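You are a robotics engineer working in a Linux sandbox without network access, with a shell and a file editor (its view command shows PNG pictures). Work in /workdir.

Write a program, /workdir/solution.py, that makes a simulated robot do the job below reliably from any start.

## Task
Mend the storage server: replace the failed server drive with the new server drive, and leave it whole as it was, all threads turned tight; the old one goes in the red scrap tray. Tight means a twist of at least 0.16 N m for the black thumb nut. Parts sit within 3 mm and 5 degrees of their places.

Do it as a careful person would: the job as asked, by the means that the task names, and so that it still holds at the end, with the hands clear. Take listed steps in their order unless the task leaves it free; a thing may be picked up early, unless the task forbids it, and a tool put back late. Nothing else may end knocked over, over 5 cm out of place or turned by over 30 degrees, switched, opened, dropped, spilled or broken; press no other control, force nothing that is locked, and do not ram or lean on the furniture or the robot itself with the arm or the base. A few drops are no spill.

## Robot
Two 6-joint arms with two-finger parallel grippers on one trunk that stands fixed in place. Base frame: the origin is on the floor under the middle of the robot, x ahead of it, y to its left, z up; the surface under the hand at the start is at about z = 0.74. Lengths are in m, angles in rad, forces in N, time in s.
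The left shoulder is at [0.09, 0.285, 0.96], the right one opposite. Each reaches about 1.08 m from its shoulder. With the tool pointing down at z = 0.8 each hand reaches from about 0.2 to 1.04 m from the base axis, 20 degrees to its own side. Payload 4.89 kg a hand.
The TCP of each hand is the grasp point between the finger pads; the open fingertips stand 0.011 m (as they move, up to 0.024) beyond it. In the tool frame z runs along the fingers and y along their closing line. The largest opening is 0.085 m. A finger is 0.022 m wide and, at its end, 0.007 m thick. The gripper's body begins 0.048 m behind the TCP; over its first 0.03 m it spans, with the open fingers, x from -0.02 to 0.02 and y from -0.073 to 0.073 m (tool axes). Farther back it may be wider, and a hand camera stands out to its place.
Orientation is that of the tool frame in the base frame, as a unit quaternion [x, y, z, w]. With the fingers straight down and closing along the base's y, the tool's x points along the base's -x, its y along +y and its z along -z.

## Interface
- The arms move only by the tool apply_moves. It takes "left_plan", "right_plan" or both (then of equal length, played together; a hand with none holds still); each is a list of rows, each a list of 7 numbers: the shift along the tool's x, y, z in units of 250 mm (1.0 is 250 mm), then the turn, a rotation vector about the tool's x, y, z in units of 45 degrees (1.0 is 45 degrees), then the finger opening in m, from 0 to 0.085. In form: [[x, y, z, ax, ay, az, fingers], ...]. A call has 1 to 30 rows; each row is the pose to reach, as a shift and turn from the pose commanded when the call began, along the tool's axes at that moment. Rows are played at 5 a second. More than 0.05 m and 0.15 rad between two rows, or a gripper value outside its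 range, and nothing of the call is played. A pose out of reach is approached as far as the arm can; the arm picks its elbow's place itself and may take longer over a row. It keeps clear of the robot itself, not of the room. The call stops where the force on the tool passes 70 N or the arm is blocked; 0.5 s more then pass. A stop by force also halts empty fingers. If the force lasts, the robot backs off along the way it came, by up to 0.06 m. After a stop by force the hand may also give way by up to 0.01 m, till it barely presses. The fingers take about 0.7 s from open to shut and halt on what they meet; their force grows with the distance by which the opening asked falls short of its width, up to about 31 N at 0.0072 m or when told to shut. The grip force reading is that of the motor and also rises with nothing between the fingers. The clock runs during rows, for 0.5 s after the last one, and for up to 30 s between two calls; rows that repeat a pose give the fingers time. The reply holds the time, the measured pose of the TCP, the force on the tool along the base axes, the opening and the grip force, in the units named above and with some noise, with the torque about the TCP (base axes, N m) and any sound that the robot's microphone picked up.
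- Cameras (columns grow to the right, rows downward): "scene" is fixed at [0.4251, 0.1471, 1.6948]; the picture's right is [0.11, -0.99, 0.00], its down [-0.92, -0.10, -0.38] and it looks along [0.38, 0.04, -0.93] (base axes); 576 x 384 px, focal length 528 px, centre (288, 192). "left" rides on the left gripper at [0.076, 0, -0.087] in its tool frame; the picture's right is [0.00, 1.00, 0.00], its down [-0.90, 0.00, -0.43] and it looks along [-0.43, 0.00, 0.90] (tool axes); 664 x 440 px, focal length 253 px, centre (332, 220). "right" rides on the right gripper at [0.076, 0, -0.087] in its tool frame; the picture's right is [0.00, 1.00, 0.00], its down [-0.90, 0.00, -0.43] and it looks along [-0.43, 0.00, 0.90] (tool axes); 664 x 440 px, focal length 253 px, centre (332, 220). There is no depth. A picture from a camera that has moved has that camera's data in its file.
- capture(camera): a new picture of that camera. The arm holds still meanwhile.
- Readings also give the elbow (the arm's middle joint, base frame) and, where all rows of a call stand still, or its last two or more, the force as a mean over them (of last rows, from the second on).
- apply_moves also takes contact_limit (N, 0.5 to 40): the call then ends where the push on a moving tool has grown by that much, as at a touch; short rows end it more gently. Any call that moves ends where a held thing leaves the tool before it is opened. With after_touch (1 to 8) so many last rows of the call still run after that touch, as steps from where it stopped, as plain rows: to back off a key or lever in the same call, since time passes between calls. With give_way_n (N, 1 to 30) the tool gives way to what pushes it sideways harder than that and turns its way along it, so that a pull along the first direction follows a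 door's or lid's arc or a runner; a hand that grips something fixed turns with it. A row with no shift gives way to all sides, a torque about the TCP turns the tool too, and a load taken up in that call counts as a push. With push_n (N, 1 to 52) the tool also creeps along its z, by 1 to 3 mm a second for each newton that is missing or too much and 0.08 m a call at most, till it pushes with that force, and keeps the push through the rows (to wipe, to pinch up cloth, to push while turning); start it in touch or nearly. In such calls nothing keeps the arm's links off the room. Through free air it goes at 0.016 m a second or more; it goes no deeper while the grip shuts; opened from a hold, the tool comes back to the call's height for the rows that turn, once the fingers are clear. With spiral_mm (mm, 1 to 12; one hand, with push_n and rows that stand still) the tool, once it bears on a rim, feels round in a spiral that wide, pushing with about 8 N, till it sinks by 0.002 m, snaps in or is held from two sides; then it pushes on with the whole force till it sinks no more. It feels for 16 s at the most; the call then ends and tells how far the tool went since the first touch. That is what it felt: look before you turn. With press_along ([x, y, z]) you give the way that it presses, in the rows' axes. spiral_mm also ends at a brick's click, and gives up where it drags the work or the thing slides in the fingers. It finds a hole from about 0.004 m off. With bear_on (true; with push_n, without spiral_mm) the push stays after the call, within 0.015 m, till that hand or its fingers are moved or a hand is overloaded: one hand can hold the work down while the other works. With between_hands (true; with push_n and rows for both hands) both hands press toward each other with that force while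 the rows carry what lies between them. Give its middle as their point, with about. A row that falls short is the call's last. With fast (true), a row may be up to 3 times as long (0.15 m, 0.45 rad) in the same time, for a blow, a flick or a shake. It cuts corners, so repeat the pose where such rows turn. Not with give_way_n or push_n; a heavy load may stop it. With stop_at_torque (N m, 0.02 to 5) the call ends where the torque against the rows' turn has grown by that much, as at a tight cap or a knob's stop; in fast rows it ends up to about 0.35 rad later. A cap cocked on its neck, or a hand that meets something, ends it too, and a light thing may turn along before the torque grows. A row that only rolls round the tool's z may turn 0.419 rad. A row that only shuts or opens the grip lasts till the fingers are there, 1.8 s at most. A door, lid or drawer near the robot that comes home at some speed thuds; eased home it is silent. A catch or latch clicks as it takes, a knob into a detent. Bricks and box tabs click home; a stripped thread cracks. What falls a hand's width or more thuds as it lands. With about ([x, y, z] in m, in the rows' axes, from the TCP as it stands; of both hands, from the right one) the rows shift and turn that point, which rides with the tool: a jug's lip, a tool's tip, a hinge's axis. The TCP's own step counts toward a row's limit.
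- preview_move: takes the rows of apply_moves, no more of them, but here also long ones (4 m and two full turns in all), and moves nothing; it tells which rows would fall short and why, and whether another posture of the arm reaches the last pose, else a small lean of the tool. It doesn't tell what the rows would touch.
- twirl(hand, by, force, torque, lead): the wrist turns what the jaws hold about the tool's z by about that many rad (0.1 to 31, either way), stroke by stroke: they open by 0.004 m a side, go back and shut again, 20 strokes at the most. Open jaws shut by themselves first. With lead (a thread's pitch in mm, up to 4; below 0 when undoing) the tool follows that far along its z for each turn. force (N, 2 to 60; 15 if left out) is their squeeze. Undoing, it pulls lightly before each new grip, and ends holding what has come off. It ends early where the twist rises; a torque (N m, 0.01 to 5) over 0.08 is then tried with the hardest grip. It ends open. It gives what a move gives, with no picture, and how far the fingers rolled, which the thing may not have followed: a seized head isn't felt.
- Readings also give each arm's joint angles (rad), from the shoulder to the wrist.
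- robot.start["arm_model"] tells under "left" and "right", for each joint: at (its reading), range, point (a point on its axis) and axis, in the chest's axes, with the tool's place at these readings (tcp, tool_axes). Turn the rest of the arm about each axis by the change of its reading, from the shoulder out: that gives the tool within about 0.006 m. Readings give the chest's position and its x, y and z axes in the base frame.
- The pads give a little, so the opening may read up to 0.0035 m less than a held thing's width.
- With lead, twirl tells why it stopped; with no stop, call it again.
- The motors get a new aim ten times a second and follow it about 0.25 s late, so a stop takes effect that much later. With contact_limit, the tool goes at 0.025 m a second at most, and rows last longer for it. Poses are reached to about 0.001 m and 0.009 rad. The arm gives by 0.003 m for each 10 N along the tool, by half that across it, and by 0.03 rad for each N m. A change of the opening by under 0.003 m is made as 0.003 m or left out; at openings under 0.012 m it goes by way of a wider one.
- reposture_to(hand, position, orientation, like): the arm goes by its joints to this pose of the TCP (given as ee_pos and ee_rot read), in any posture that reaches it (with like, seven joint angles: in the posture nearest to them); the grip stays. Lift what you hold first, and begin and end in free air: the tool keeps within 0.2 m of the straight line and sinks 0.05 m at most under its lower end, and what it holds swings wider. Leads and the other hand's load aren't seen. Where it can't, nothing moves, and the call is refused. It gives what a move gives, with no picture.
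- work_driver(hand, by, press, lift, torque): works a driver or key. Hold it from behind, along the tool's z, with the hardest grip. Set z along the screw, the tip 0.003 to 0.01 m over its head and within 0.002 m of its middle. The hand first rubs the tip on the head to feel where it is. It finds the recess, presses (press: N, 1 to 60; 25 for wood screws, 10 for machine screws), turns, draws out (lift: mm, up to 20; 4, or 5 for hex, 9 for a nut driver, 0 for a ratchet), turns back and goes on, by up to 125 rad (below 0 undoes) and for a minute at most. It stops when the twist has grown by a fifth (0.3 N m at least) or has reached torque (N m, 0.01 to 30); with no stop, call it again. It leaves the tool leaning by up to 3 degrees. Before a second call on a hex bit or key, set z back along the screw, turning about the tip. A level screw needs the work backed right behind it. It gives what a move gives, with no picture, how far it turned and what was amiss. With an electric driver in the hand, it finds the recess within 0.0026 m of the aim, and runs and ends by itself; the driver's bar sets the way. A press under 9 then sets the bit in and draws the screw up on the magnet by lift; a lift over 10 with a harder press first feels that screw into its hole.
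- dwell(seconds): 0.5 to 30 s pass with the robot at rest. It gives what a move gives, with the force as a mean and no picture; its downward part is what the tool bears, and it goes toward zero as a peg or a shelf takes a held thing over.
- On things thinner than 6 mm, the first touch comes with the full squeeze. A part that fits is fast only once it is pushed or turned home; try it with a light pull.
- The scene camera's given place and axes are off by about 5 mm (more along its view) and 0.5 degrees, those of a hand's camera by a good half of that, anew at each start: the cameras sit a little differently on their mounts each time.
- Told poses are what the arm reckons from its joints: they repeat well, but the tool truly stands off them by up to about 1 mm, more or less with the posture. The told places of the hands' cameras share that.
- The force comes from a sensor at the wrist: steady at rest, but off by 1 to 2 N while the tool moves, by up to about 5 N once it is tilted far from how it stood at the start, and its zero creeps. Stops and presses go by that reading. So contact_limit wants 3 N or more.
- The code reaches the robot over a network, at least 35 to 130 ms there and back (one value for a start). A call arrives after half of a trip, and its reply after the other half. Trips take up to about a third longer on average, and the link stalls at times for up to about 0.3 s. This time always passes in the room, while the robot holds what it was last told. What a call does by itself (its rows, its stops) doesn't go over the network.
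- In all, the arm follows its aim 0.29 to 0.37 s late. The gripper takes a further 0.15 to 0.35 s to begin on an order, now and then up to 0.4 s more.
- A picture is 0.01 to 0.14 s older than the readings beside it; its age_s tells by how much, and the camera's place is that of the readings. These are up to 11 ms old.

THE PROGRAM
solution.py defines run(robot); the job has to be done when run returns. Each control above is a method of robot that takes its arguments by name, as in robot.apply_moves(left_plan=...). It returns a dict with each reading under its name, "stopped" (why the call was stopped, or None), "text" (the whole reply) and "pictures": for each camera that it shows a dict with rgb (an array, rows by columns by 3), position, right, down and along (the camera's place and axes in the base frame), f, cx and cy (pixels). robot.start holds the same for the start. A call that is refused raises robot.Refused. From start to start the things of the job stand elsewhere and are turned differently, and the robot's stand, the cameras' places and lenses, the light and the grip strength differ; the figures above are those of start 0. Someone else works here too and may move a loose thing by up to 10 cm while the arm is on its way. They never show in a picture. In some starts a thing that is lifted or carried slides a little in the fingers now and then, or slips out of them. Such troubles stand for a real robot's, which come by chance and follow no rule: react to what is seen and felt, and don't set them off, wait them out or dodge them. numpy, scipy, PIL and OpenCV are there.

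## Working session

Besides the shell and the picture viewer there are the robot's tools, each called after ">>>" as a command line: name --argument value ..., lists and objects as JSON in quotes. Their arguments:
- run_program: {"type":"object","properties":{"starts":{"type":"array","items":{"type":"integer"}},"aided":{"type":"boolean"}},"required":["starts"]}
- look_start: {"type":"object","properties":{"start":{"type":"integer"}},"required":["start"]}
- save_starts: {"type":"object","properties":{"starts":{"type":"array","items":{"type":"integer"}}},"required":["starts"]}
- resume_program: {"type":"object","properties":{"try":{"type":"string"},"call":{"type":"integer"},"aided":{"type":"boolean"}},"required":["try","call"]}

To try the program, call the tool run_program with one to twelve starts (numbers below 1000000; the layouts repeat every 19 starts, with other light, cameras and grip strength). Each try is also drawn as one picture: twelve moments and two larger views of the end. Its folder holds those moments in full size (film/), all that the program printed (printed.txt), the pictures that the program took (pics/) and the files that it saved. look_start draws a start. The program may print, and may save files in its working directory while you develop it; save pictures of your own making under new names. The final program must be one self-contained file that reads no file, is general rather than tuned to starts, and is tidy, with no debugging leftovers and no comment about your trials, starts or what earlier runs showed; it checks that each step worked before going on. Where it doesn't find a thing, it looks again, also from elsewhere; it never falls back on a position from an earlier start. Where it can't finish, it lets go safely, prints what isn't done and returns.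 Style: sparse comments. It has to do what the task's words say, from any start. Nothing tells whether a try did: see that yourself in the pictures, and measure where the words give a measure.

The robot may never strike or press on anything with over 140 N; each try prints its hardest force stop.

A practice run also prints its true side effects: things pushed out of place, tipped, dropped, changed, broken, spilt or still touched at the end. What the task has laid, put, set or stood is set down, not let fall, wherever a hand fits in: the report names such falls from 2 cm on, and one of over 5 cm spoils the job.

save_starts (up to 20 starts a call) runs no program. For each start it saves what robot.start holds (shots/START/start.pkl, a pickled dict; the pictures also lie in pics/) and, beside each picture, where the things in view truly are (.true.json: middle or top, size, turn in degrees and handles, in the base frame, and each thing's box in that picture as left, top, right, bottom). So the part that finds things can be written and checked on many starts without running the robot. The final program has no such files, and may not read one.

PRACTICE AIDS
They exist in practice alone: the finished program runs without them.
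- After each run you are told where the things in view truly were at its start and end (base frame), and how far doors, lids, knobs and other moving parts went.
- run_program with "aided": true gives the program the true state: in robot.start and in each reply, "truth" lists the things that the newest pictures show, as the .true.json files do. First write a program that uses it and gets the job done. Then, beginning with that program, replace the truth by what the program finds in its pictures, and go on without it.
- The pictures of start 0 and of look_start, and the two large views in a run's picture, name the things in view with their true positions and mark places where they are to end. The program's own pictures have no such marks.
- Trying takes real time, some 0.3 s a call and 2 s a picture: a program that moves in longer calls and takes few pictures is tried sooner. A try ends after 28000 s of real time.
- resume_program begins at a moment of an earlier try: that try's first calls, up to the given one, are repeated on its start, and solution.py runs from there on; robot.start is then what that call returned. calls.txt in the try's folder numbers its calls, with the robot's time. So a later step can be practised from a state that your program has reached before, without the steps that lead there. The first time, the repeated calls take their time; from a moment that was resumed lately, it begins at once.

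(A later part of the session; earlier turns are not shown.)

>>> run_program --starts '[57,58,59,60,61,62,63,64,65,66,67,68]' --aided true

```text
start 57: the program ran to its end; ended at 1168 s after 235 calls; force stops 0; side effects: none; picture: runs/022_start57/film.png
truly, at the start (base frame, m): storage server middle [0.828, 0.116, 0.804], turned -95.0 degrees; server hood middle [0.828, 0.116, 0.844], turned -95.0 degrees; server drive middle [0.632, 0.178, 0.794], turned -101.0 degrees; black thumb nut middle [0.834, 0.186, 0.867], turned -95.0 degrees; black thumb nut middle [0.822, 0.047, 0.867], turned -95.0 degrees; red scrap tray top [0.79, -0.073, 0.744], turned -90.0 degrees; charger box middle [0.608, -0.364, 0.757], turned -2.0 degrees; memory box middle [0.718, -0.379, 0.75], turned -87.0 degrees; tall thumb nut middle [0.708, 0.383, 0.763], turned 90.0 degrees; socket frame middle [0.594, 0.407, 0.751], turned -90.0 degrees; red scrap tray middle [0.79, -0.073, 0.754], turned -90.0 degrees; drive holder middle [0.632, 0.178, 0.757], turned -101.0 degrees; return label middle [0.843, -0.404, 0.815], turned -90.0 degrees; blue heat sink middle [0.662, 0.413, 0.752], turned -82.0 degrees; tall thumb nut middle [0.753, 0.383, 0.763], turned 90.0 degrees; mouse box middle [0.608, -0.459, 0.758], turned 3.0 degrees
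truly, at the end (base frame, m): storage server middle [0.828, 0.116, 0.804], turned -95.0 degrees; server hood middle [0.828, 0.116, 0.844], turned -95.0 degrees; black thumb nut middle [0.834, 0.186, 0.867], turned -116.0 degrees; black thumb nut middle [0.822, 0.046, 0.867], turned -119.0 degrees; failed server drive middle [0.787, -0.074, 0.749], turned 174.0 degrees; red scrap tray top [0.793, -0.074, 0.744], turned -90.0 degrees; mouse box middle [0.608, -0.459, 0.758], turned 3.0 degrees; socket frame middle [0.594, 0.407, 0.751], turned -90.0 degrees; charger box middle [0.608, -0.364, 0.757], turned -2.0 degrees; gold heat sink middle [0.654, 0.487, 0.756], turned -94.0 degrees; blue heat sink middle [0.662, 0.413, 0.752], turned -82.0 degrees; brown carton left bottom flap middle [0.591, -0.639, 0.748], turned to 0.0 degrees (shut 90.0, open 0.0); tall thumb nut middle [0.708, 0.383, 0.763], turned 90.0 degrees; brown carton front bottom flap middle [0.587, -0.674, 0.742], turned to 0.0 degrees (shut 90.0, open 0.0); cooler tray middle [0.71, 0.443, 0.748], turned -90.0 degrees; cooler fan middle [0.72, 0.479, 0.751], turned -95.0 degrees
truly, parts that move: brown carton left bottom flap turns from 90 (shut) to 0 (open) degrees: 0 at the start, 0 to 0 on the way, 0 at the end; brown carton front bottom flap turns from 90 (shut) to 0 (open) degrees: 0 at the start, 0 to 0 on the way, 0 at the end; brown carton left wall turns from 90 (shut) to 0 (open) degrees: 2 at the start, 2 to 2 on the way, 2 at the end
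235@1168 The server is mended.

start 58: the program ran to its end; ended at 1407 s after 254 calls; force stops 0; side effects: none; picture: runs/022_start58/film.png
truly, at the start (base frame, m): storage server middle [0.816, 0.063, 0.804], turned -70.0 degrees; server hood middle [0.816, 0.063, 0.844], turned -70.0 degrees; server drive middle [0.829, 0.221, 0.794], turned -87.0 degrees; black thumb nut middle [0.791, 0.128, 0.867], turned -70.0 degrees; black thumb nut middle [0.84, -0.003, 0.867], turned -70.0 degrees; red scrap tray top [0.84, -0.123, 0.744], turned -90.0 degrees; socket frame middle [0.644, 0.357, 0.751], turned -90.0 degrees; processor middle [0.642, 0.439, 0.755], turned 0.0 degrees; charger box middle [0.658, -0.414, 0.757], turned -2.0 degrees; blue heat sink middle [0.712, 0.363, 0.752], turned -82.0 degrees; tall thumb nut middle [0.758, 0.333, 0.763], turned 90.0 degrees
truly, at the end (base frame, m): storage server middle [0.815, 0.063, 0.804], turned -68.0 degrees; server hood middle [0.815, 0.063, 0.844], turned -68.0 degrees; black thumb nut middle [0.789, 0.127, 0.867], turned 178.0 degrees; black thumb nut middle [0.841, -0.002, 0.867], turned -90.0 degrees; failed server drive middle [0.834, -0.124, 0.749], turned 174.0 degrees; red scrap tray top [0.843, -0.123, 0.744], turned -90.0 degrees; processor middle [0.642, 0.439, 0.755], turned 0.0 degrees; mouse box middle [0.658, -0.509, 0.758], turned 3.0 degrees; charger box middle [0.658, -0.414, 0.757], turned -2.0 degrees; socket frame middle [0.644, 0.357, 0.751], turned -90.0 degrees; gold heat sink middle [0.704, 0.437, 0.756], turned -94.0 degrees; blue heat sink middle [0.712, 0.363, 0.752], turned -82.0 degrees
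36@113 taking off nut 1: the nut does not come off
42@165 taking off nut 1: the nut does not come off
48@217 taking off nut 1: the nut does not come off
54@294 taking off nut 1: the nut does not come off
254@1407 The server is mended.

start 59: the program ran to its end; ended at 1149 s after 231 calls; force stops 0; side effects: none; picture: runs/022_start59/film.png
truly, at the start (base frame, m): storage server middle [0.678, 0.11, 0.804], turned -113.0 degrees; server hood middle [0.678, 0.11, 0.844], turned -113.0 degrees; server drive middle [0.718, 0.297, 0.794], turned -90.0 degrees; black thumb nut middle [0.705, 0.175, 0.867], turned -113.0 degrees; black thumb nut middle [0.65, 0.046, 0.867], turned -113.0 degrees; red scrap tray top [0.79, -0.073, 0.744], turned -90.0 degrees; socket frame middle [0.594, 0.407, 0.751], turned -90.0 degrees; processor middle [0.592, 0.489, 0.755], turned 0.0 degrees; red scrap tray middle [0.79, -0.073, 0.754], turned -90.0 degrees; blue heat sink middle [0.662, 0.413, 0.752], turned -82.0 degrees; tall thumb nut middle [0.708, 0.383, 0.763], turned 90.0 degrees; gold heat sink middle [0.654, 0.487, 0.756], turned -94.0 degrees; charger box middle [0.608, -0.364, 0.757], turned -2.0 degrees; tall thumb nut middle [0.753, 0.383, 0.763], turned 90.0 degrees; cooler tray middle [0.71, 0.443, 0.748], turned -90.0 degrees; drive holder middle [0.718, 0.297, 0.757], turned -90.0 degrees
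truly, at the end (base frame, m): storage server middle [0.677, 0.111, 0.804], turned -113.0 degrees; server hood middle [0.677, 0.11, 0.844], turned -114.0 degrees; black thumb nut middle [0.705, 0.175, 0.867], turned -122.0 degrees; black thumb nut middle [0.649, 0.046, 0.867], turned -120.0 degrees; failed server drive middle [0.785, -0.074, 0.749], turned 173.0 degrees; red scrap tray top [0.793, -0.074, 0.744], turned -90.0 degrees; processor middle [0.592, 0.489, 0.755], turned 0.0 degrees; mouse box middle [0.608, -0.459, 0.758], turned 3.0 degrees; socket frame middle [0.594, 0.407, 0.751], turned -90.0 degrees; charger box middle [0.608, -0.364, 0.757], turned -2.0 degrees; gold heat sink middle [0.654, 0.487, 0.756], turned -94.0 degrees; blue heat sink middle [0.662, 0.413, 0.752], turned -82.0 degrees; brown carton left bottom flap middle [0.591, -0.639, 0.748], turned to 0.0 degrees (shut 90.0, open 0.0); tall thumb nut middle [0.708, 0.383, 0.763], turned 90.0 degrees; brown carton front bottom flap middle [0.587, -0.674, 0.742], turned to 0.0 degrees (shut 90.0, open 0.0); cooler tray middle [0.71, 0.443, 0.748], turned -90.0 degrees
truly, parts that move: brown carton left bottom flap turns from 90 (shut) to 0 (open) degrees: 0 at the start, 0 to 0 on the way, 0 at the end; brown carton front bottom flap turns from 90 (shut) to 0 (open) degrees: 0 at the start, 0 to 0 on the way, 0 at the end; brown carton left wall turns from 90 (shut) to 0 (open) degrees: 2 at the start, 2 to 2 on the way, 2 at the end
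231@1148 The server is mended.

start 60: the program ran to its end; ended at 1192 s after 229 calls; force stops 0; side effects: none; picture: runs/022_start60/film.png
truly, at the start (base frame, m): storage server middle [0.662, 0.008, 0.804], turned -82.0 degrees; server hood middle [0.662, 0.008, 0.844], turned -82.0 degrees; server drive middle [0.655, 0.162, 0.794], turned -93.0 degrees; black thumb nut middle [0.652, 0.078, 0.867], turned -82.0 degrees; black thumb nut middle [0.672, -0.061, 0.867], turned -82.0 degrees; red scrap tray top [0.69, -0.173, 0.744], turned -90.0 degrees; tall thumb nut middle [0.653, 0.283, 0.763], turned 90.0 degrees; tall thumb nut middle [0.608, 0.283, 0.763], turned 90.0 degrees; tall thumb nut middle [0.698, 0.283, 0.763], turned 90.0 degrees; tall thumb nut middle [0.743, 0.283, 0.763], turned 90.0 degrees; drive holder middle [0.655, 0.162, 0.757], turned -93.0 degrees; blue heat sink middle [0.562, 0.313, 0.752], turned -82.0 degrees; cooler tray middle [0.61, 0.343, 0.748], turned -90.0 degrees; cooler fan middle [0.62, 0.379, 0.751], turned -95.0 degrees; socket frame middle [0.494, 0.307, 0.751], turned -90.0 degrees; copper heat sink middle [0.716, 0.375, 0.76], turned -87.0 degrees
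truly, at the end (base frame, m): storage server middle [0.662, 0.008, 0.804], turned -82.0 degrees; server hood middle [0.662, 0.008, 0.844], turned -82.0 degrees; black thumb nut middle [0.652, 0.078, 0.867], turned -94.0 degrees; black thumb nut middle [0.672, -0.061, 0.867], turned -92.0 degrees; failed server drive middle [0.685, -0.173, 0.749], turned 173.0 degrees; red scrap tray top [0.692, -0.172, 0.744], turned -90.0 degrees; charger box middle [0.508, -0.464, 0.757], turned -2.0 degrees; processor middle [0.492, 0.389, 0.755], turned 0.0 degrees; mouse box middle [0.508, -0.559, 0.758], turned 3.0 degrees; gold heat sink middle [0.554, 0.387, 0.756], turned -94.0 degrees; socket frame middle [0.494, 0.307, 0.751], turned -90.0 degrees; memory box middle [0.618, -0.479, 0.75], turned -87.0 degrees; blue heat sink middle [0.562, 0.313, 0.752], turned -82.0 degrees; cooler fan middle [0.62, 0.379, 0.751], turned -95.0 degrees; fan box middle [0.623, -0.584, 0.753], turned -95.0 degrees; cooler tray middle [0.61, 0.343, 0.748], turned -90.0 degrees
229@1192 The server is mended.

start 61: the program ran to its end; ended at 1156 s after 240 calls; force stops 0; side effects: none; picture: runs/022_start61/film.png
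truly, at the start (base frame, m): storage server middle [0.569, 0.062, 0.804], turned -123.0 degrees; server hood middle [0.568, 0.062, 0.844], turned -123.0 degrees; server drive middle [0.548, 0.225, 0.794], turned -93.0 degrees; black thumb nut middle [0.606, 0.121, 0.867], turned -123.0 degrees; black thumb nut middle [0.531, 0.003, 0.867], turned -123.0 degrees; red scrap tray top [0.69, -0.123, 0.744], turned -90.0 degrees; tall thumb nut middle [0.608, 0.333, 0.763], turned 90.0 degrees; socket frame middle [0.494, 0.357, 0.751], turned -90.0 degrees; blue heat sink middle [0.562, 0.363, 0.752], turned -82.0 degrees; tall thumb nut middle [0.653, 0.333, 0.763], turned 90.0 degrees; processor middle [0.492, 0.439, 0.755], turned 0.0 degrees; gold heat sink middle [0.554, 0.437, 0.756], turned -94.0 degrees; red scrap tray middle [0.69, -0.123, 0.754], turned -90.0 degrees; drive holder middle [0.548, 0.225, 0.757], turned -93.0 degrees; cooler tray middle [0.61, 0.393, 0.748], turned -90.0 degrees; cooler fan middle [0.62, 0.429, 0.751], turned -95.0 degrees
truly, at the end (base frame, m): storage server middle [0.568, 0.062, 0.804], turned -123.0 degrees; server hood middle [0.569, 0.062, 0.844], turned -123.0 degrees; black thumb nut middle [0.606, 0.121, 0.867], turned -150.0 degrees; black thumb nut middle [0.53, 0.004, 0.867], turned -151.0 degrees; failed server drive middle [0.686, -0.123, 0.749], turned 7.0 degrees; red scrap tray top [0.691, -0.123, 0.744], turned -90.0 degrees; processor middle [0.492, 0.439, 0.755], turned 0.0 degrees; mouse box middle [0.508, -0.509, 0.758], turned 3.0 degrees; charger box middle [0.508, -0.414, 0.757], turned -2.0 degrees; gold heat sink middle [0.554, 0.437, 0.756], turned -94.0 degrees; socket frame middle [0.494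, 0.357, 0.751], turned -90.0 degrees; blue heat sink middle [0.562, 0.363, 0.752], turned -82.0 degrees; cooler fan middle [0.62, 0.429, 0.751], turned -95.0 degrees; tall thumb nut middle [0.608, 0.333, 0.763], turned 90.0 degrees; memory box middle [0.618, -0.429, 0.75], turned -87.0 degrees; fan box middle [0.623, -0.534, 0.753], turned -95.0 degrees
truly, parts that move: brown carton left bottom flap turns from 90 (shut) to 0 (open) degrees: 0 at the start, 0 to 0 on the way, 0 at the end; brown carton left wall turns from 90 (shut) to 0 (open) degrees: 2 at the start, 2 to 2 on the way, 2 at the end
240@1156 The server is mended.

start 62: the program ran to its end; ended at 1375 s after 292 calls; force stops 0; side effects: none; picture: runs/022_start62/film.png
truly, at the start (base frame, m): storage server middle [0.789, 0.004, 0.804], turned -73.0 degrees; server hood middle [0.789, 0.004, 0.844], turned -73.0 degrees; server drive middle [0.813, 0.17, 0.794], turned -92.0 degrees; black thumb nut middle [0.768, 0.071, 0.867], turned -73.0 degrees; black thumb nut middle [0.81, -0.063, 0.867], turned -73.0 degrees; red scrap tray top [0.84, -0.173, 0.744], turned -90.0 degrees; socket frame middle [0.644, 0.307, 0.751], turned -90.0 degrees; charger box middle [0.658, -0.464, 0.757], turned -2.0 degrees; processor middle [0.642, 0.389, 0.755], turned 0.0 degrees; red scrap tray middle [0.84, -0.173, 0.754], turned -90.0 degrees; blue heat sink middle [0.712, 0.313, 0.752], turned -82.0 degrees; tall thumb nut middle [0.758, 0.283, 0.763], turned 90.0 degrees; gold heat sink middle [0.704, 0.387, 0.756], turned -94.0 degrees; tall thumb nut middle [0.803, 0.283, 0.763], turned 90.0 degrees; cooler tray middle [0.76, 0.343, 0.748], turned -90.0 degrees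; memory box middle [0.768, -0.479, 0.75], turned -87.0 degrees
truly, at the end (base frame, m): storage server middle [0.789, 0.004, 0.804], turned -73.0 degrees; server hood middle [0.789, 0.004, 0.844], turned -73.0 degrees; black thumb nut middle [0.768, 0.071, 0.867], turned -86.0 degrees; black thumb nut middle [0.81, -0.062, 0.867], turned -119.0 degrees; failed server drive middle [0.836, -0.169, 0.749], turned 177.0 degrees; red scrap tray top [0.843, -0.173, 0.744], turned -90.0 degrees; charger box middle [0.658, -0.464, 0.757], turned -2.0 degrees; mouse box middle [0.658, -0.559, 0.758], turned 3.0 degrees; socket frame middle [0.644, 0.307, 0.751], turned -90.0 degrees; gold heat sink middle [0.704, 0.387, 0.756], turned -94.0 degrees
221@1017 tightening nut 2: the nut is not where it was put
292@1375 The server is mended.

start 63: the program ran to its end; ended at 1228 s after 244 calls; force stops 0; side effects: none; picture: runs/022_start63/film.png
truly, at the start (base frame, m): storage server middle [0.846, 0.117, 0.804], turned -91.0 degrees; server hood middle [0.846, 0.117, 0.844], turned -91.0 degrees; server drive middle [0.674, 0.191, 0.794], turned -68.0 degrees; black thumb nut middle [0.847, 0.187, 0.867], turned -91.0 degrees; black thumb nut middle [0.844, 0.047, 0.867], turned -91.0 degrees; red scrap tray top [0.79, -0.073, 0.744], turned -90.0 degrees; socket frame middle [0.594, 0.407, 0.751], turned -90.0 degrees; processor middle [0.592, 0.489, 0.755], turned 0.0 degrees; blue heat sink middle [0.662, 0.413, 0.752], turned -82.0 degrees; tall thumb nut middle [0.708, 0.383, 0.763], turned 90.0 degrees; gold heat sink middle [0.654, 0.487, 0.756], turned -94.0 degrees; tall thumb nut middle [0.753, 0.383, 0.763], turned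 90.0 degrees; cooler tray middle [0.71, 0.443, 0.748], turned -90.0 degrees; cooler fan middle [0.72, 0.479, 0.751], turned -95.0 degrees; tall thumb nut middle [0.798, 0.383, 0.763], turned 90.0 degrees; charger box middle [0.608, -0.364, 0.757], turned -2.0 degrees
truly, at the end (base frame, m): storage server middle [0.845, 0.117, 0.804], turned -91.0 degrees; server hood middle [0.845, 0.116, 0.844], turned -91.0 degrees; black thumb nut middle [0.847, 0.187, 0.867], turned -92.0 degrees; black thumb nut middle [0.844, 0.047, 0.867], turned -116.0 degrees; failed server drive middle [0.784, -0.074, 0.749], turned 174.0 degrees; red scrap tray top [0.793, -0.073, 0.744], turned -90.0 degrees; processor middle [0.592, 0.489, 0.755], turned 0.0 degrees; mouse box middle [0.608, -0.459, 0.758], turned 3.0 degrees; socket frame middle [0.594, 0.407, 0.751], turned -90.0 degrees; charger box middle [0.608, -0.364, 0.757], turned -2.0 degrees; gold heat sink middle [0.654, 0.487, 0.756], turned -94.0 degrees; blue heat sink middle [0.662, 0.413, 0.752], turned -82.0 degrees; brown carton left bottom flap middle [0.591, -0.639, 0.748], turned to 0.0 degrees (shut 90.0, open 0.0); tall thumb nut middle [0.708, 0.383, 0.763], turned 90.0 degrees; brown carton front bottom flap middle [0.587, -0.674, 0.742], turned to 0.0 degrees (shut 90.0, open 0.0); cooler tray middle [0.71, 0.443, 0.748], turned -90.0 degrees
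truly, parts that move: brown carton left bottom flap turns from 90 (shut) to 0 (open) degrees: 0 at the start, 0 to 0 on the way, 0 at the end; brown carton front bottom flap turns from 90 (shut) to 0 (open) degrees: 0 at the start, 0 to 0 on the way, 0 at the end; brown carton left wall turns from 90 (shut) to 0 (open) degrees: 2 at the start, 2 to 2 on the way, 2 at the end
19@33 checking the left camera: the views of the hood disagree
244@1228 The server is mended.

start 64: the program ran to its end; ended at 1305 s after 276 calls; force stops 0; side effects: none; picture: runs/022_start64/film.png
truly, at the start (base frame, m): storage server middle [0.83, 0.108, 0.804], turned -100.0 degrees; server hood middle [0.83, 0.108, 0.844], turned -100.0 degrees; server drive middle [0.882, 0.276, 0.794], turned -70.0 degrees; black thumb nut middle [0.842, 0.177, 0.867], turned -100.0 degrees; black thumb nut middle [0.818, 0.04, 0.867], turned -100.0 degrees; red scrap tray top [0.84, -0.073, 0.744], turned -90.0 degrees; socket frame middle [0.644, 0.407, 0.751], turned -90.0 degrees; tall thumb nut middle [0.758, 0.383, 0.763], turned 90.0 degrees; blue heat sink middle [0.712, 0.413, 0.752], turned -82.0 degrees; processor middle [0.642, 0.489, 0.755], turned 0.0 degrees; gold heat sink middle [0.704, 0.487, 0.756], turned -94.0 degrees; tall thumb nut middle [0.803, 0.383, 0.763], turned 90.0 degrees; cooler tray middle [0.76, 0.443, 0.748], turned -90.0 degrees; cooler fan middle [0.77, 0.479, 0.751], turned -95.0 degrees; tall thumb nut middle [0.848, 0.383, 0.763], turned 90.0 degrees; tall thumb nut middle [0.893, 0.383, 0.763], turned 90.0 degrees
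truly, at the end (base frame, m): storage server middle [0.83, 0.109, 0.804], turned -100.0 degrees; server hood middle [0.83, 0.108, 0.844], turned -100.0 degrees; black thumb nut middle [0.842, 0.177, 0.867], turned -117.0 degrees; black thumb nut middle [0.818, 0.04, 0.867], turned -120.0 degrees; failed server drive middle [0.835, -0.073, 0.749], turned 6.0 degrees; red scrap tray top [0.844, -0.073, 0.744], turned -90.0 degrees; mouse box middle [0.658, -0.459, 0.758], turned 3.0 degrees; charger box middle [0.658, -0.364, 0.757], turned -2.0 degrees; brown carton left bottom flap middle [0.641, -0.639, 0.748], turned to 0.0 degrees (shut 90.0, open 0.0)
truly, parts that move: brown carton left bottom flap turns from 90 (shut) to 0 (open) degrees: 0 at the start, 0 to 0 on the way, 0 at the end
203@946 tightening nut 2: the nut is not where it was put
276@1305 The server is mended.

start 65: the program ran to its end; ended at 1210 s after 239 calls; force stops 0; side effects: none; picture: runs/022_start65/film.png
truly, at the start (base frame, m): storage server middle [0.829, -0.039, 0.804], turned -85.0 degrees; server hood middle [0.829, -0.039, 0.844], turned -85.0 degrees; server drive middle [0.851, 0.125, 0.794], turned -86.0 degrees; black thumb nut middle [0.823, 0.03, 0.867], turned -85.0 degrees; black thumb nut middle [0.834, -0.109, 0.867], turned -85.0 degrees; red scrap tray top [0.89, -0.223, 0.744], turned -90.0 degrees; charger box middle [0.708, -0.514, 0.757], turned -2.0 degrees; socket frame middle [0.694, 0.257, 0.751], turned -90.0 degrees; processor middle [0.692, 0.339, 0.755], turned 0.0 degrees; red scrap tray middle [0.89, -0.223, 0.754], turned -90.0 degrees; memory box middle [0.818, -0.529, 0.75], turned -87.0 degrees; blue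 heat sink middle [0.762, 0.263, 0.752], turned -82.0 degrees; gold heat sink middle [0.754, 0.337, 0.756], turned -94.0 degrees; mouse box middle [0.708, -0.609, 0.758], turned 3.0 degrees
truly, at the end (base frame, m): storage server middle [0.828, -0.04, 0.804], turned -86.0 degrees; server hood middle [0.828, -0.039, 0.844], turned -85.0 degrees; black thumb nut middle [0.823, 0.03, 0.867], turned -94.0 degrees; black thumb nut middle [0.833, -0.109, 0.867], turned -93.0 degrees; failed server drive middle [0.885, -0.222, 0.749], turned 174.0 degrees; red scrap tray top [0.892, -0.222, 0.744], turned -90.0 degrees; charger box middle [0.708, -0.514, 0.757], turned -2.0 degrees; processor middle [0.692, 0.339, 0.755], turned 0.0 degrees
239@1210 The server is mended.

start 66: the program ran to its end; ended at 1207 s after 241 calls; force stops 0; side effects: none; picture: runs/022_start66/film.png
truly, at the start (base frame, m): storage server middle [0.816, -0.036, 0.804], turned -86.0 degrees; server hood middle [0.816, -0.036, 0.844], turned -86.0 degrees; server drive middle [0.95, 0.146, 0.794], turned -88.0 degrees; black thumb nut middle [0.812, 0.034, 0.867], turned -86.0 degrees; black thumb nut middle [0.821, -0.106, 0.867], turned -86.0 degrees; red scrap tray top [0.89, -0.223, 0.744], turned -90.0 degrees; socket frame middle [0.694, 0.257, 0.751], turned -90.0 degrees; tall thumb nut middle [0.808, 0.233, 0.763], turned 90.0 degrees; blue heat sink middle [0.762, 0.263, 0.752], turned -82.0 degrees; processor middle [0.692, 0.339, 0.755], turned 0.0 degrees; gold heat sink middle [0.754, 0.337, 0.756], turned -94.0 degrees; tall thumb nut middle [0.853, 0.233, 0.763], turned 90.0 degrees; cooler tray middle [0.81, 0.293, 0.748], turned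 -90.0 degrees; cooler fan middle [0.82, 0.329, 0.751], turned -95.0 degrees; tall thumb nut middle [0.898, 0.233, 0.763], turned 90.0 degrees; tall thumb nut middle [0.943, 0.233, 0.763], turned 90.0 degrees
truly, at the end (base frame, m): storage server middle [0.816, -0.036, 0.804], turned -86.0 degrees; server hood middle [0.816, -0.035, 0.844], turned -86.0 degrees; black thumb nut middle [0.812, 0.034, 0.867], turned -97.0 degrees; black thumb nut middle [0.821, -0.106, 0.867], turned -90.0 degrees; failed server drive middle [0.885, -0.222, 0.749], turned 174.0 degrees; red scrap tray top [0.893, -0.222, 0.744], turned -90.0 degrees; charger box middle [0.708, -0.514, 0.757], turned -2.0 degrees; processor middle [0.692, 0.339, 0.755], turned 0.0 degrees
241@1206 The server is mended.

start 67: the program ran to its end; ended at 1220 s after 242 calls; force stops 0; side effects: none; picture: runs/022_start67/film.png
truly, at the start (base frame, m): storage server middle [0.775, 0.061, 0.804], turned -88.0 degrees; server hood middle [0.775, 0.061, 0.844], turned -88.0 degrees; server drive middle [0.899, 0.217, 0.794], turned -94.0 degrees; black thumb nut middle [0.773, 0.131, 0.867], turned -88.0 degrees; black thumb nut middle [0.777, -0.009, 0.867], turned -88.0 degrees; red scrap tray top [0.84, -0.123, 0.744], turned -90.0 degrees; socket frame middle [0.644, 0.357, 0.751], turned -90.0 degrees; processor middle [0.642, 0.439, 0.755], turned 0.0 degrees; blue heat sink middle [0.712, 0.363, 0.752], turned -82.0 degrees; gold heat sink middle [0.704, 0.437, 0.756], turned -94.0 degrees; tall thumb nut middle [0.758, 0.333, 0.763], turned 90.0 degrees; cooler tray middle [0.76, 0.393, 0.748], turned -90.0 degrees; tall thumb nut middle [0.803, 0.333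, 0.763], turned 90.0 degrees; cooler fan middle [0.77, 0.429, 0.751], turned -95.0 degrees; tall thumb nut middle [0.848, 0.333, 0.763], turned 90.0 degrees; copper heat sink middle [0.866, 0.425, 0.76], turned -87.0 degrees
truly, at the end (base frame, m): storage server middle [0.775, 0.062, 0.804], turned -88.0 degrees; server hood middle [0.775, 0.062, 0.844], turned -88.0 degrees; black thumb nut middle [0.772, 0.131, 0.867], turned -97.0 degrees; black thumb nut middle [0.777, -0.008, 0.867], turned -125.0 degrees; failed server drive middle [0.828, -0.123, 0.749], turned 174.0 degrees; red scrap tray top [0.844, -0.123, 0.744], turned -90.0 degrees; mouse box middle [0.658, -0.509, 0.758], turned 3.0 degrees; charger box middle [0.658, -0.414, 0.757], turned -2.0 degrees; socket frame middle [0.644, 0.357, 0.751], turned -90.0 degrees; gold heat sink middle [0.704, 0.437, 0.756], turned -94.0 degrees; blue heat sink middle [0.712, 0.363, 0.752], turned -82.0 degrees
151@706 putting on the hood: the hood slipped out of the fingers
242@1220 The server is mended.

start 68: the program ran to its end; ended at 2087 s after 571 calls; force stops 0; side effects: ss nut1 on the floor; picture: runs/022_start68/film.png
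truly, at the start (base frame, m): storage server middle [0.69, 0.099, 0.804], turned -100.0 degrees; server hood middle [0.69, 0.099, 0.844], turned -100.0 degrees; server drive middle [0.733, 0.267, 0.794], turned -99.0 degrees; black thumb nut middle [0.702, 0.168, 0.867], turned -100.0 degrees; black thumb nut middle [0.678, 0.03, 0.867], turned -100.0 degrees; red scrap tray top [0.74, -0.073, 0.744], turned -90.0 degrees; charger box middle [0.558, -0.364, 0.757], turned -2.0 degrees; tall thumb nut middle [0.658, 0.383, 0.763], turned 90.0 degrees; red scrap tray middle [0.74, -0.073, 0.754], turned -90.0 degrees; socket frame middle [0.544, 0.407, 0.751], turned -90.0 degrees; blue heat sink middle [0.612, 0.413, 0.752], turned -82.0 degrees; memory box middle [0.668, -0.379, 0.75], turned -87.0 degrees; tall thumb nut middle [0.703, 0.383, 0.763], turned 90.0 degrees; processor middle [0.542, 0.489, 0.755], turned 0.0 degrees; return label middle [0.793, -0.404, 0.815], turned -90.0 degrees; gold heat sink middle [0.604, 0.487, 0.756], turned -94.0 degrees
truly, at the end (base frame, m): storage server middle [0.69, 0.099, 0.804], turned -100.0 degrees; server hood middle [0.69, 0.099, 0.844], turned -100.0 degrees; server drive middle [0.733, 0.267, 0.794], turned -99.0 degrees; black thumb nut middle [0.601, 0.229, 0.749], turned -105.0 degrees; black thumb nut middle [0.112, -0.359, 0.009], turned 18.0 degrees; red scrap tray top [0.74, -0.073, 0.744], turned -90.0 degrees; processor middle [0.542, 0.489, 0.755], turned 0.0 degrees; mouse box middle [0.558, -0.459, 0.758], turned 3.0 degrees; socket frame middle [0.544, 0.407, 0.751], turned -90.0 degrees; charger box middle [0.558, -0.364, 0.757], turned -2.0 degrees; gold heat sink middle [0.604, 0.487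, 0.756], turned -94.0 degrees; blue heat sink middle [0.612, 0.413, 0.752], turned -82.0 degrees; tall thumb nut middle [0.658, 0.383, 0.763], turned 90.0 degrees; brown carton left bottom flap middle [0.541, -0.639, 0.748], turned to 0.0 degrees (shut 90.0, open 0.0); cooler tray middle [0.66, 0.443, 0.748], turned -90.0 degrees; cooler fan middle [0.67, 0.479, 0.751], turned -95.0 degrees
truly, parts that move: brown carton left bottom flap turns from 90 (shut) to 0 (open) degrees: 0 at the start, 0 to 0 on the way, 0 at the end; brown carton front bottom flap turns from 90 (shut) to 0 (open) degrees: 0 at the start, 0 to 0 on the way, 0 at the end; brown carton left wall turns from 90 (shut) to 0 (open) degrees: 2 at the start, 2 to 2 on the way, 2 at the end
59@496 taking off nut 2: the nut slipped out of the fingers
212@973 taking off nut 2: the nut does not stand up
356@1424 taking off nut 2: the nut does not stand up
500@1872 taking off nut 2: the nut does not stand up
568@2080 taking off nut 2: the nut slipped out of the fingers
571@2087 Not done: taking off nut 2, taking off the hood, finding the failed drive, scrapping the failed drive, fitting the new drive, checking the drives, putting on the hood, tightening nut 1, tightening nut 2
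```

```bash
cd /workdir; dev/L 022_start58 28 64 330; grep -n "^3[4-7]\b\|^ *3[4-7] " runs/022_start58/calls.txt | head
```

```text
 28 56 l move<travel<survey (600.1 199.9 1149.3 | -0.0) F [ 0. 0.8 -0.5] w 85.1 g 0
 29 56 LOOK v013 
 30 56 LOOK v014 
 31 61 r move<travel<park (449.8 -470.4 1100.4 | 0.2) F [-0.5 0.4 -0.4] w 85.1 g 0
 32 64 l move<travel<sight (789.1 130.3 929.2 | -0.0) F [-0.2 0.6 0.4] w 40.3 g 0
 33 64 LOOK v015 
 33 64 hood shift [ 2. -2.4 0.2] [ 0. -0. 0.1]
 33 64 see_hood (816.4 62.9 858.5 | 20.4) 
 33 64 see_server (816.4 62.9 858.3 | 20.4) 
 34 65 l move<approach<reach_stud (791.9 128.7 921.1 | -0.0) F [0.3 0.6 0.6] w 40.3 g 0
 35 68 l move<lower<approach (792.0 128.8 886.8 | -0.0) F [0.2 0.4 0.2] w 40.3 g 0
 36 113 l twirl<unscrew<nut_off (788.8 127.8 888.9 | 8.5) F [ 0. 0.3 -0.1] w 36.0 g 0 fingers rolled: -2.897 stopped: it turns too hard, or the strokes slip, at about 0.51 N m
 37 115 l move<rise<back_off (788.4 127.7 930.2 | 8.5) F [ 0.2 0.7 -0.4] w 36.0 g 0
 38 116 l move<travel<sight (792.0 128.4 929.5 | 0.2) F [-0.5 0.3 0. ] w 40.0 g 0
 39 116 LOOK v016 server(815 62 804|22) hood(815 62 844|22) nut(789 127 867|-19) nut(841 -2 867|22)
 39 116 hood shift [-0.7 -0.1 0.3] [-0. -0. 1.6]
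 39 116 see_hood (815.8 62.5 858.6 | 21.9) 
 39 116 see_server (815.8 62.5 858.3 | 21.9) 
 40 118 l move<approach<reach_stud (789.5 127.5 921.6 | 1.4) F [0.5 0.1 0.4] w 40.0 g 0
 41 121 l move<lower<approach (789.8 127.4 886.5 | 1.4) F [-0.2 0.1 0.5] w 40.0 g 0
 42 165 l twirl<unscrew<nut_off (789.7 127.9 887.0 | 28.4) ln -1 F [0.2 0.4 0.2] w 35.6 g 0 fingers rolled: -2.897 stopped: it turns too hard, or the strokes slip, at about 0.49 N m
 43 167 l move<rise<back_off (789.8 127.9 929.7 | 28.4) ln -1 F [ 0.1 0.6 -0.3] w 35.6 g 0
 44 168 l move<travel<sight (790.0 127.8 929.7 | 0.1) F [ 0.1 0.1 -0.3] w 40.3 g 0
 45 168 LOOK v017 nut(789 127 867|-16)
 45 168 hood shift [ 0. -0.1 0. ] [-0. 0. -0.]
 45 168 see_hood (815.9 62.4 858.4 | 21.9) 
 45 168 see_server (815.9 62.4 858.3 | 21.9) 
 46 170 l move<approach<reach_stud (789.6 126.7 920.9 | 0.1) F [0.1 0.4 0.7] w 40.3 g 0
 47 173 l move<lower<approach (789.9 126.7 886.5 | 0.1) F [0. 0.1 0.7] w 40.3 g 0
 48 217 l twirl<unscrew<nut_off (789.1 127.7 886.8 | -15.4) F [0. 0.6 0. ] w 36.0 g 0 fingers rolled: -2.496 stopped: it turns too hard, or the strokes slip, at about 0.52 N m
 49 218 l move<rise<back_off (788.9 127.9 930.1 | -15.4) F [-0.3 0.2 -0.3] w 36.0 g 0
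 50 220 l move<travel<sight (790.0 127.6 930.0 | 0.1) F [0.1 0.2 0.3] w 40.0 g 0
 51 220 LOOK v018 nut(789 127 867|-14)
 51 220 hood shift [-0.1 0.3 -0.1] [0. 0. 0.]
 51 220 see_hood (815.7 62.6 858.2 | 22.0) 
 51 220 see_server (815.7 62.6 858.3 | 22.0) 
 52 222 l move<approach<reach_stud (789.2 127.6 921.4 | 0.1) F [0.1 0.6 0.6] w 40.0 g 0
 53 224 l move<lower<approach (789.9 127.6 886.7 | 0.1) F [ 0.2 -0.3 0.5] w 40.0 g 0
 54 294 l twirl<unscrew<nut_off (789.3 127.7 887.2 | -14.0) F [0.5 0.5 0.3] w 36.0 g 0 fingers rolled: -5.672 stopped: it turns too hard, or the strokes slip, at about 0.51 N m
 55 295 l move<rise<back_off (789.0 127.8 930.0 | -14.0) F [ 0.6 0.5 -0.1] w 36.0 g 0
 56 297 l move<travel<sight (789.5 127.6 930.4 | -0.0) F [ 0.4 0.1 -0.1] w 40.0 g 0
 57 297 LOOK v019 nut(789 127 867|-9)
 57 297 hood shift [ 0. -0.2 0.4] [-0. 0. 0.]
 57 297 see_hood (815.8 62.4 858.7 | 22.0) 
 57 297 see_server (815.8 62.4 858.3 | 22.0) 
 58 298 l move<approach<reach_stud (789.5 127.6 921.4 | -0.0) F [0.1 1.1 1. ] w 40.0 g 0
 59 301 l move<lower<approach (789.6 126.9 886.2 | -0.0) F [0.3 0. 0.4] w 40.0 g 0
 60 374 l twirl<unscrew<nut_off (788.9 127.8 888.2 | 140.0) F [-0.2 0.3 0.3] w 35.6 g 0 fingers rolled: -15.027
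 61 450 l twirl<unscrew<nut_off (788.7 127.9 890.7 | 139.6) F [ 0.2 -0.1 0.1] w 35.6 g 0 fingers rolled: -15.708
 62 495 l twirl<unscrew<nut_off (789.1 128.2 896.7 | 139.1) F [ 0.1 0.2 -0.3] w 23.2 g 34 HELD b nut [ 0. 0. 20.] tilt 0 fingers rolled: -9.425 stopped: it has come off its thread and is still held
 63 497 l move<unscrew<nut_off (789.0 128.3 908.6 | 139.1) F [ 0.2 -0.2 -0.3] w 23.2 g 34 HELD b nut [ 0. 0. 20.] tilt 0
 64 499 l move<rise<travel (788.8 127.9 929.5 | 139.1) F [ 0. -0.1 -0.5] w 23.2 g 34 HELD b nut [ 1. 0. 20.] tilt 1
34:34 65.0 s apply_moves
35:35 67.5 s apply_moves
36:36 113.3 s twirl
37:37 115.0 s apply_moves
```

```bash
cd /workdir && dev/L 022_start68 52 110 200
```

```text
 52 294 l move<lower<approach (678.9 29.5 886.5 | -0.3) F [0.6 0.1 0.7] w 40.0 g 0
 53 363 l twirl<unscrew<nut_off (678.7 29.8 888.7 | 129.5) ln -1 F [-0.7 -0.4 0.2] w 35.2 g 0 fingers rolled: -14.835
 54 425 l twirl<unscrew<nut_off (678.0 29.9 890.4 | 129.7) ln -1 F [0.5 0.3 0.5] w 35.2 g 0 fingers rolled: -12.566
 55 485 l twirl<unscrew<nut_off (678.6 28.9 897.0 | 129.3) F [ 0.2 0. -0.1] w 23.2 g 40 HELD b nut [-1. -0. 20.] tilt 1 fingers rolled: -12.566 stopped: it has come off its thread and is still held
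 56 487 l move<unscrew<nut_off (678.6 29.0 909.3 | 129.2) F [ 0.7 0.6 -0.5] w 23.2 g 40 HELD b nut [-1. -0. 20.] tilt 1
 57 489 l move<rise<travel (678.5 29.0 929.8 | 129.2) F [-0.6 0. -0.6] w 23.2 g 40 HELD b nut [-1. -0. 28.] tilt 2
 58 493 l move<travel<set_down (610.0 -41.4 929.8 | 29.0) F [ 0.5 -0.4 0.1] w 23.2 g 40 HELD b nut [-1. 1. 28.] tilt 1
 59 496 l move<lower<set_down (609.8 -41.4 878.0 | 29.0) F [0.2 0.2 1.1] w 0.0 g 29 HELD b nut [-30. 68. 126.] tilt 46 heard: thud stopped in row 14 (left hand): the held thing left the tool; the comm
 60 497 l jaws<release<back_off (609.8 -41.4 878.0 | 29.0) F [ 0.1 -0.1 1. ] w 14.7 g 0
 61 499 l move<rise<back_off (609.5 -41.3 930.4 | 29.0) F [-0.2 0.4 -0.2] w 14.7 g 0
 62 503 l move<travel<park (449.1 469.9 1098.5 | 0.2) F [ 0.4 -0.3 0.6] w 14.7 g 0
 63 507 r move<travel<spot_nut (609.1 -90.8 929.0 | 86.0) F [ 0.2 -0.7 -0.4] w 85.1 g 0
 64 507 LOOK v018 nut(583 26 751|-36 tilt 42)
 65 511 r move<travel<spot_nut (558.7 -40.9 929.1 | 0.2) F [-0.3 -0.7 -0.1] w 85.1 g 0
 66 511 LOOK v019 
 67 513 r move<travel<spot_nut (679.2 -41.0 928.6 | 0.3) F [-0.3 -0.2 -0.2] w 85.1 g 0
 68 513 LOOK v020 
 69 516 r move<travel<spot_nut (609.1 8.6 930.2 | -85.8) F [-0.1 -0.3 -0.6] w 85.1 g 0
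 70 516 LOOK v021 
 70 516 posture [661.7 79. 858.2] 0.11 (664.5 82.0 869.9 | 160.0) tilt 90
 70 516 posture [663.7 127. 858.2] 0.09 (669.5 116.5 869.9 | 160.0) tilt 90
 70 516 posture [719.7 117. 858.2] 0.07 (707.6 109.8 862.1 | 70.0) tilt 41
 70 516 posture [707.7 59. 858.2] 0.03 (704.3 42.1 869.9 | 70.0) tilt 90
 70 516 posture [583.7 23. 740.2] 0.76 (588.8 22.9 744.1 | 160.0) tilt 41
 70 516 posture [809.7 -21. 740.2] 0.00 None 
 70 516 posture [655.7 -7. 740.2] 0.19 (668.3 6.1 744.1 | -110.0) tilt 41
 70 516 posture [ 795.7 -143. 740.2] 0.05 (789.6 -131.7 751.9 | -110.0) tilt 90
 70 516 posture [ 691.7 -143. 740.2] 0.06 (675.9 -145.4 751.9 | 40.0) tilt 90
 70 516 posture [ 773.7 -143. 740.2] 0.07 (767.6 -132.2 751.9 | -110.0) tilt 90
 70 516 posture [421.7 -61. 740.2] 0.00 None 
 70 516 posture [ 809.7 -119. 740.2] 0.04 (813.6 -114.2 751.9 | -110.0) tilt 90
 70 516 posture [421.7 -29. 740.2] 0.00 None 
 70 516 posture [667.7 -3. 740.2] 0.32 (682.6 7.3 744.1 | -130.0) tilt 41
 70 516 posture [689.7 -5. 740.2] 0.36 (694.2 0.5 751.9 | 180.0) tilt 90
 70 516 posture [733.7 -5. 740.2] 0.39 (729.7 8.0 751.9 | -90.0) tilt 90
 70 516 posture [617.7 57. 740.2] 0.00 None 
 70 516 posture [755.7 -1. 740.2] 0.23 (745.7 8.0 751.9 | -90.0) tilt 90
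 70 516 posture [ 689.7 -131. 740.2] 0.09 (675.2 -142.8 751.9 | 30.0) tilt 90
 70 516 posture [633.7 149. 740.2] 0.02 (655.0 137.0 751.9 | 170.0) tilt 90
 70 516 posture [657.7 -37. 740.2] 0.13 (674.1 -52.8 751.9 | 150.0) tilt 90
 70 516 posture [627.7 117. 740.2] 0.00 None 
 71 531 r move<travel<park (448.8 -469.1 1100.7 | -0.0) F [-0.4 -0.7 -0.1] w 85.1 g 0
 72 536 l move<travel<spot_nut (588.0 -27.3 929.6 | 86.1) F [ 0.3 -0.2 0.7] w 85.1 g 0
 73 536 LOOK v022 
 74 539 l move<travel<spot_nut (539.2 22.5 930.4 | -0.1) F [0.8 0.4 0.2] w 85.1 g 0
 75 539 LOOK v023 
 76 541 l move<travel<spot_nut (659.0 22.6 930.0 | -0.1) F [ 0.4 -0.1 0.5] w 85.1 g 0
 77 541 LOOK v024 
 78 545 l move<travel<spot_nut (588.8 73.1 930.5 | -86.1) F [ 0.5 -0.1 0.5] w 85.1 g 0
 79 545 LOOK v025 
 79 545 posture [650.8 154.9 858.2] 0.08 (635.9 151.0 862.1 | 50.0) tilt 41
 79 545 posture [656.8 88.9 858.2] 0.04 (664.6 94.4 869.9 | 170.0) tilt 90
 79 545 posture [692.8 54.9 858.2] 0.02 (706.7 75.7 869.9 | -110.0) tilt 90
 79 545 posture [644.8 80.9 858.2] 0.05 (663.1 83.9 869.9 | 170.0) tilt 90
 79 545 posture [726.8 54.9 858.2] 0.07 (726.2 59.1 862.1 | -30.0) tilt 41
 79 545 posture [704.8 54.9 858.2] 0.02 (709.7 75.2 869.9 | -110.0) tilt 90
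 79 545 posture [654.8 64.9 858.2] 0.04 (643.2 73.6 862.1 | -30.0) tilt 41
 79 545 posture [662.8 132.9 858.2] 0.06 (669.6 124.9 869.9 | 160.0) tilt 90
 79 545 posture [714.8 130.9 858.2] 0.00 None 
 79 545 posture [582.8 24.9 740.2] 0.85 (588.9 22.8 744.1 | 160.0) tilt 41
 79 545 posture [660.8 -3.1 740.2] 0.29 (670.8 3.9 751.9 | -90.0) tilt 90
 79 545 posture [618.8 52.9 740.2] 0.08 (638.8 37.1 751.9 | 150.0) tilt 90
 79 545 posture [442.8 12.9 740.2] 0.37 (433.3 7.9 751.9 | -0.0) tilt 90
 79 545 posture [638.8 0.9 740.2] 0.01 (656.2 19.7 751.9 | -130.0) tilt 90
 79 545 posture [630.8 130.9 740.2] 0.03 (651.6 116.9 751.9 | 160.0) tilt 90
 79 545 posture [440.8 50.9 740.2] 0.11 (420.9 50.6 751.9 | 30.0) tilt 90
 79 545 posture [672.8 222.9 740.2] 0.10 (668.4 219.0 744.1 | 50.0) tilt 41
 79 545 posture [662.8 -83.1 740.2] 0.27 (651.5 -84.1 751.9 | 10.0) tilt 90
 79 545 posture [628.8 168.9 740.2] 0.00 None 
 79 545 posture [406.8 52.9 740.2] 0.02 (412.2 47.5 744.1 | 130.0) tilt 41
 79 545 posture [ 690.8 -129.1 740.2] 0.12 (681.4 -130.3 744.1 | -50.0) tilt 41
 79 545 posture [694.8 -5.1 740.2] 0.46 (709.1 1.7 744.1 | -140.0) tilt 41
 79 545 posture [716.8 -5.1 740.2] 0.47 (727.4 1.1 744.1 | -150.0) tilt 41
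 79 545 posture [446.8 198.9 740.2] 0.33 (432.8 208.9 751.9 | -0.0) tilt 90
 79 545 posture [618.8 62.9 740.2] 0.03 (638.8 47.1 751.9 | 150.0) tilt 90
 79 545 posture [552.8 190.9 740.2] 0.00 None 
 79 545 posture [640.8 170.9 740.2] 0.11 (661.6 156.9 751.9 | 160.0) tilt 90
 80 561 l move<travel<pinch_nut (578.6 26.6 929.7 | -20.1) ln 17 F [ 1.3 0.4 -0.2] w 40.5 g 0
 81 566 l move<lower<pinch_nut (578.6 26.4 842.7 | -20.1) ln 17 F [ 1. 0.8 -0.1] w 40.5 g 0
 82 569 l move<lower<pinch_nut (578.4 26.4 791.1 | -20.1) ln 17 F [0.6 0.4 0.6] w 40.5 g 0
 83 573 l move<touch<pinch_nut (578.5 26.0 771.0 | -20.1) ln 17 F [ 0.9 -0.1 -0.5] w 40.5 g 0
 84 574 l jaws<grasp<pinch_nut (578.4 26.0 771.0 | -19.6) ln 17 F [ 1.4 -0.2 -0.2] w 23.7 g 40 HELD b nut [ 2. 0. 20.] tilt 43
 85 576 l move<pinch_nut<recover_nut (578.1 26.3 782.9 | -19.6) ln 17 F [ 0.4 0.3 -0.6] w 23.7 g 40 HELD b nut [ 2. 0. 20.] tilt 43
 86 579 l move<rise<travel (577.8 26.3 929.8 | -19.6) ln 17 F [ 0.6 0.1 -1.3] w 23.7 g 40 HELD b nut [ 2. 0. 20.] tilt 43
 87 581 l move<travel<set_down (536.5 -31.2 930.2 | -0.2) ln -17 F [-0.4 -0.6 0.7] w 23.7 g 40 HELD b nut [ 2. 0. 21.] tilt 9
 88 586 l move<lower<set_down (537.1 -31.1 843.0 | -0.2) ln -17 F [-0.8 -0.9 0.9] w 23.7 g 40 HELD b nut [ 2. 0. 21.] tilt 9
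 89 590 l move<lower<set_down (537.1 -31.4 787.3 | -0.2) ln -17 F [-0.2 0.1 1. ] w 23.7 g 39 HELD b nut [ 2. 0. 21.] tilt 9
 90 594 l move<touch<set_down (537.3 -31.1 768.8 | -0.2) ln -17 F [ 0. -0.4 1.4] w 23.7 g 40 HELD b nut [ 2. 0. 20.] tilt 9 touch
 91 595 l jaws<set_down<put_nut (537.3 -31.1 768.8 | -0.2) ln -17 F [-0.5 -0.4 1.2] w 40.7 g 0
 92 597 l move<put_nut<recover_nut (536.6 -32.0 809.1 | -0.2) ln -17 F [-0.2 -0.2 -0.1] w 40.7 g 0
 93 600 l move<rise<travel (537.2 -32.1 929.8 | -0.2) ln -17 F [ 0.2 0.1 -0.1] w 40.7 g 0
 94 604 l move<travel<park (447.3 469.6 1100.2 | 0.3) F [ 0.3 -0.3 1.1] w 40.5 g 0
 95 608 r move<travel<spot_nut (528.5 -80.5 929.8 | 85.7) F [-0.5 -0.7 -0.2] w 85.1 g 0
 96 608 LOOK v026 nut(531 -31 749|-22)
 97 611 r move<travel<spot_nut (478.6 -30.9 930.5 | 0.2) F [ 0.9 -0.7 0. ] w 85.1 g 0
 98 611 LOOK v027 
 99 613 r move<travel<spot_nut (598.8 -31.3 929.2 | 0.3) F [-0.6 -0.6 0. ] w 85.1 g 0
 100 613 LOOK v028 
 101 617 r move<travel<spot_nut (529.1 18.9 930.5 | -86.0) F [-0.8 -0.6 0. ] w 85.1 g 0
 102 617 LOOK v029 
 102 617 posture [657.5 127. 858.2] 0.01 (651.9 119.4 862.1 | 70.0) tilt 41
 102 617 posture [701.5 59. 858.2] 0.00 None 
 102 617 posture [531.5 -33. 740.2] 0.70 (532.0 -30.5 758.2 | -0.0) tilt 180
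 102 617 posture [ 441.5 -137. 740.2] 0.36 (441.0 -131.0 758.2 | -0.0) tilt 180
 102 617 posture [613.5 49. 740.2] 0.01 (632.3 31.6 751.9 | 140.0) tilt 90
 102 617 posture [439.5 133. 740.2] 0.38 (440.5 123.0 758.2 | -0.0) tilt 180
 102 617 posture [443.5 109. 740.2] 0.38 (432.5 110.5 751.9 | -0.0) tilt 90
 102 617 posture [659.5 -11. 740.2] 0.26 (663.7 5.4 751.9 | -60.0) tilt 90
 102 617 posture [611.5 57. 740.2] 0.00 None 
 102 617 posture [ 425.5 -119. 740.2] 0.21 (435.5 -109.0 758.2 | -0.0) tilt 180
 102 617 posture [433.5 97. 740.2] 0.37 (431.6 109.0 751.9 | -10.0) tilt 90
 102 617 posture [667.5 -5. 740.2] 0.26 (667.5 6.3 751.9 | -70.0) tilt 90
 102 617 posture [433.5 75. 740.2] 0.27 (432.0 82.0 751.9 | -0.0) tilt 90
 102 617 posture [597.5 -73. 740.2] 0.00 None 
 102 617 posture [697.5 -3. 740.2] 0.38 (697.3 5.9 744.1 | -140.0) tilt 41
 102 617 posture [719.5 -5. 740.2] 0.38 (720.5 7.5 751.9 | -90.0) tilt 90
 102 617 posture [ 441.5 -107. 740.2] 0.32 (433.5 -104.0 751.9 | -0.0) tilt 90
 102 617 posture [661.5 -51. 740.2] 0.32 (655.4 -58.0 744.1 | -0.0) tilt 41
 102 617 posture [441.5 151. 740.2] 0.39 (432.1 155.0 751.9 | -10.0) tilt 90
 102 617 posture [441.5 27. 740.2] 0.37 (433.0 34.5 751.9 | -0.0) tilt 90
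 103 631 r move<travel<park (449.5 -469.2 1100.6 | -0.1) F [-0.2 -0.8 -0.1] w 85.1 g 0
 104 635 l move<travel<pinch_nut (525.4 -30.9 929.9 | 0.2) ln 31 F [1.1 0.4 0.6] w 40.5 g 0
 105 640 l move<lower<pinch_nut (525.9 -30.3 843.6 | 0.2) ln 31 F [0.7 0.1 0.3] w 40.5 g 0
 106 644 l move<lower<pinch_nut (526.2 -30.1 788.5 | 0.2) ln 31 F [0.7 0.2 0.1] w 40.5 g 0
 107 647 l move<touch<pinch_nut (526.1 -30.2 768.4 | 0.1) ln 31 F [-0.4 0.2 0.1] w 40.5 g 0
 108 649 l jaws<grasp<pinch_nut (526.1 -30.1 768.4 | -0.4) ln 31 F [0.5 0. 0.1] w 23.7 g 39 HELD b nut [ 6. 0. 19.] tilt 0
 109 651 l move<pinch_nut<recover_nut (526.1 -30.1 780.3 | -0.3) ln 31 F [ 0.1 0.2 -1. ] w 23.7 g 40 HELD b nut [ 6. 1. 19.] tilt 0
 110 654 l move<rise<travel (525.2 -30.1 929.7 | -0.3) ln 31 F [ 0.5 -0.2 -0.9] w 23.7 g 40 HELD b nut [ 6. 0. 19.] tilt 0
```

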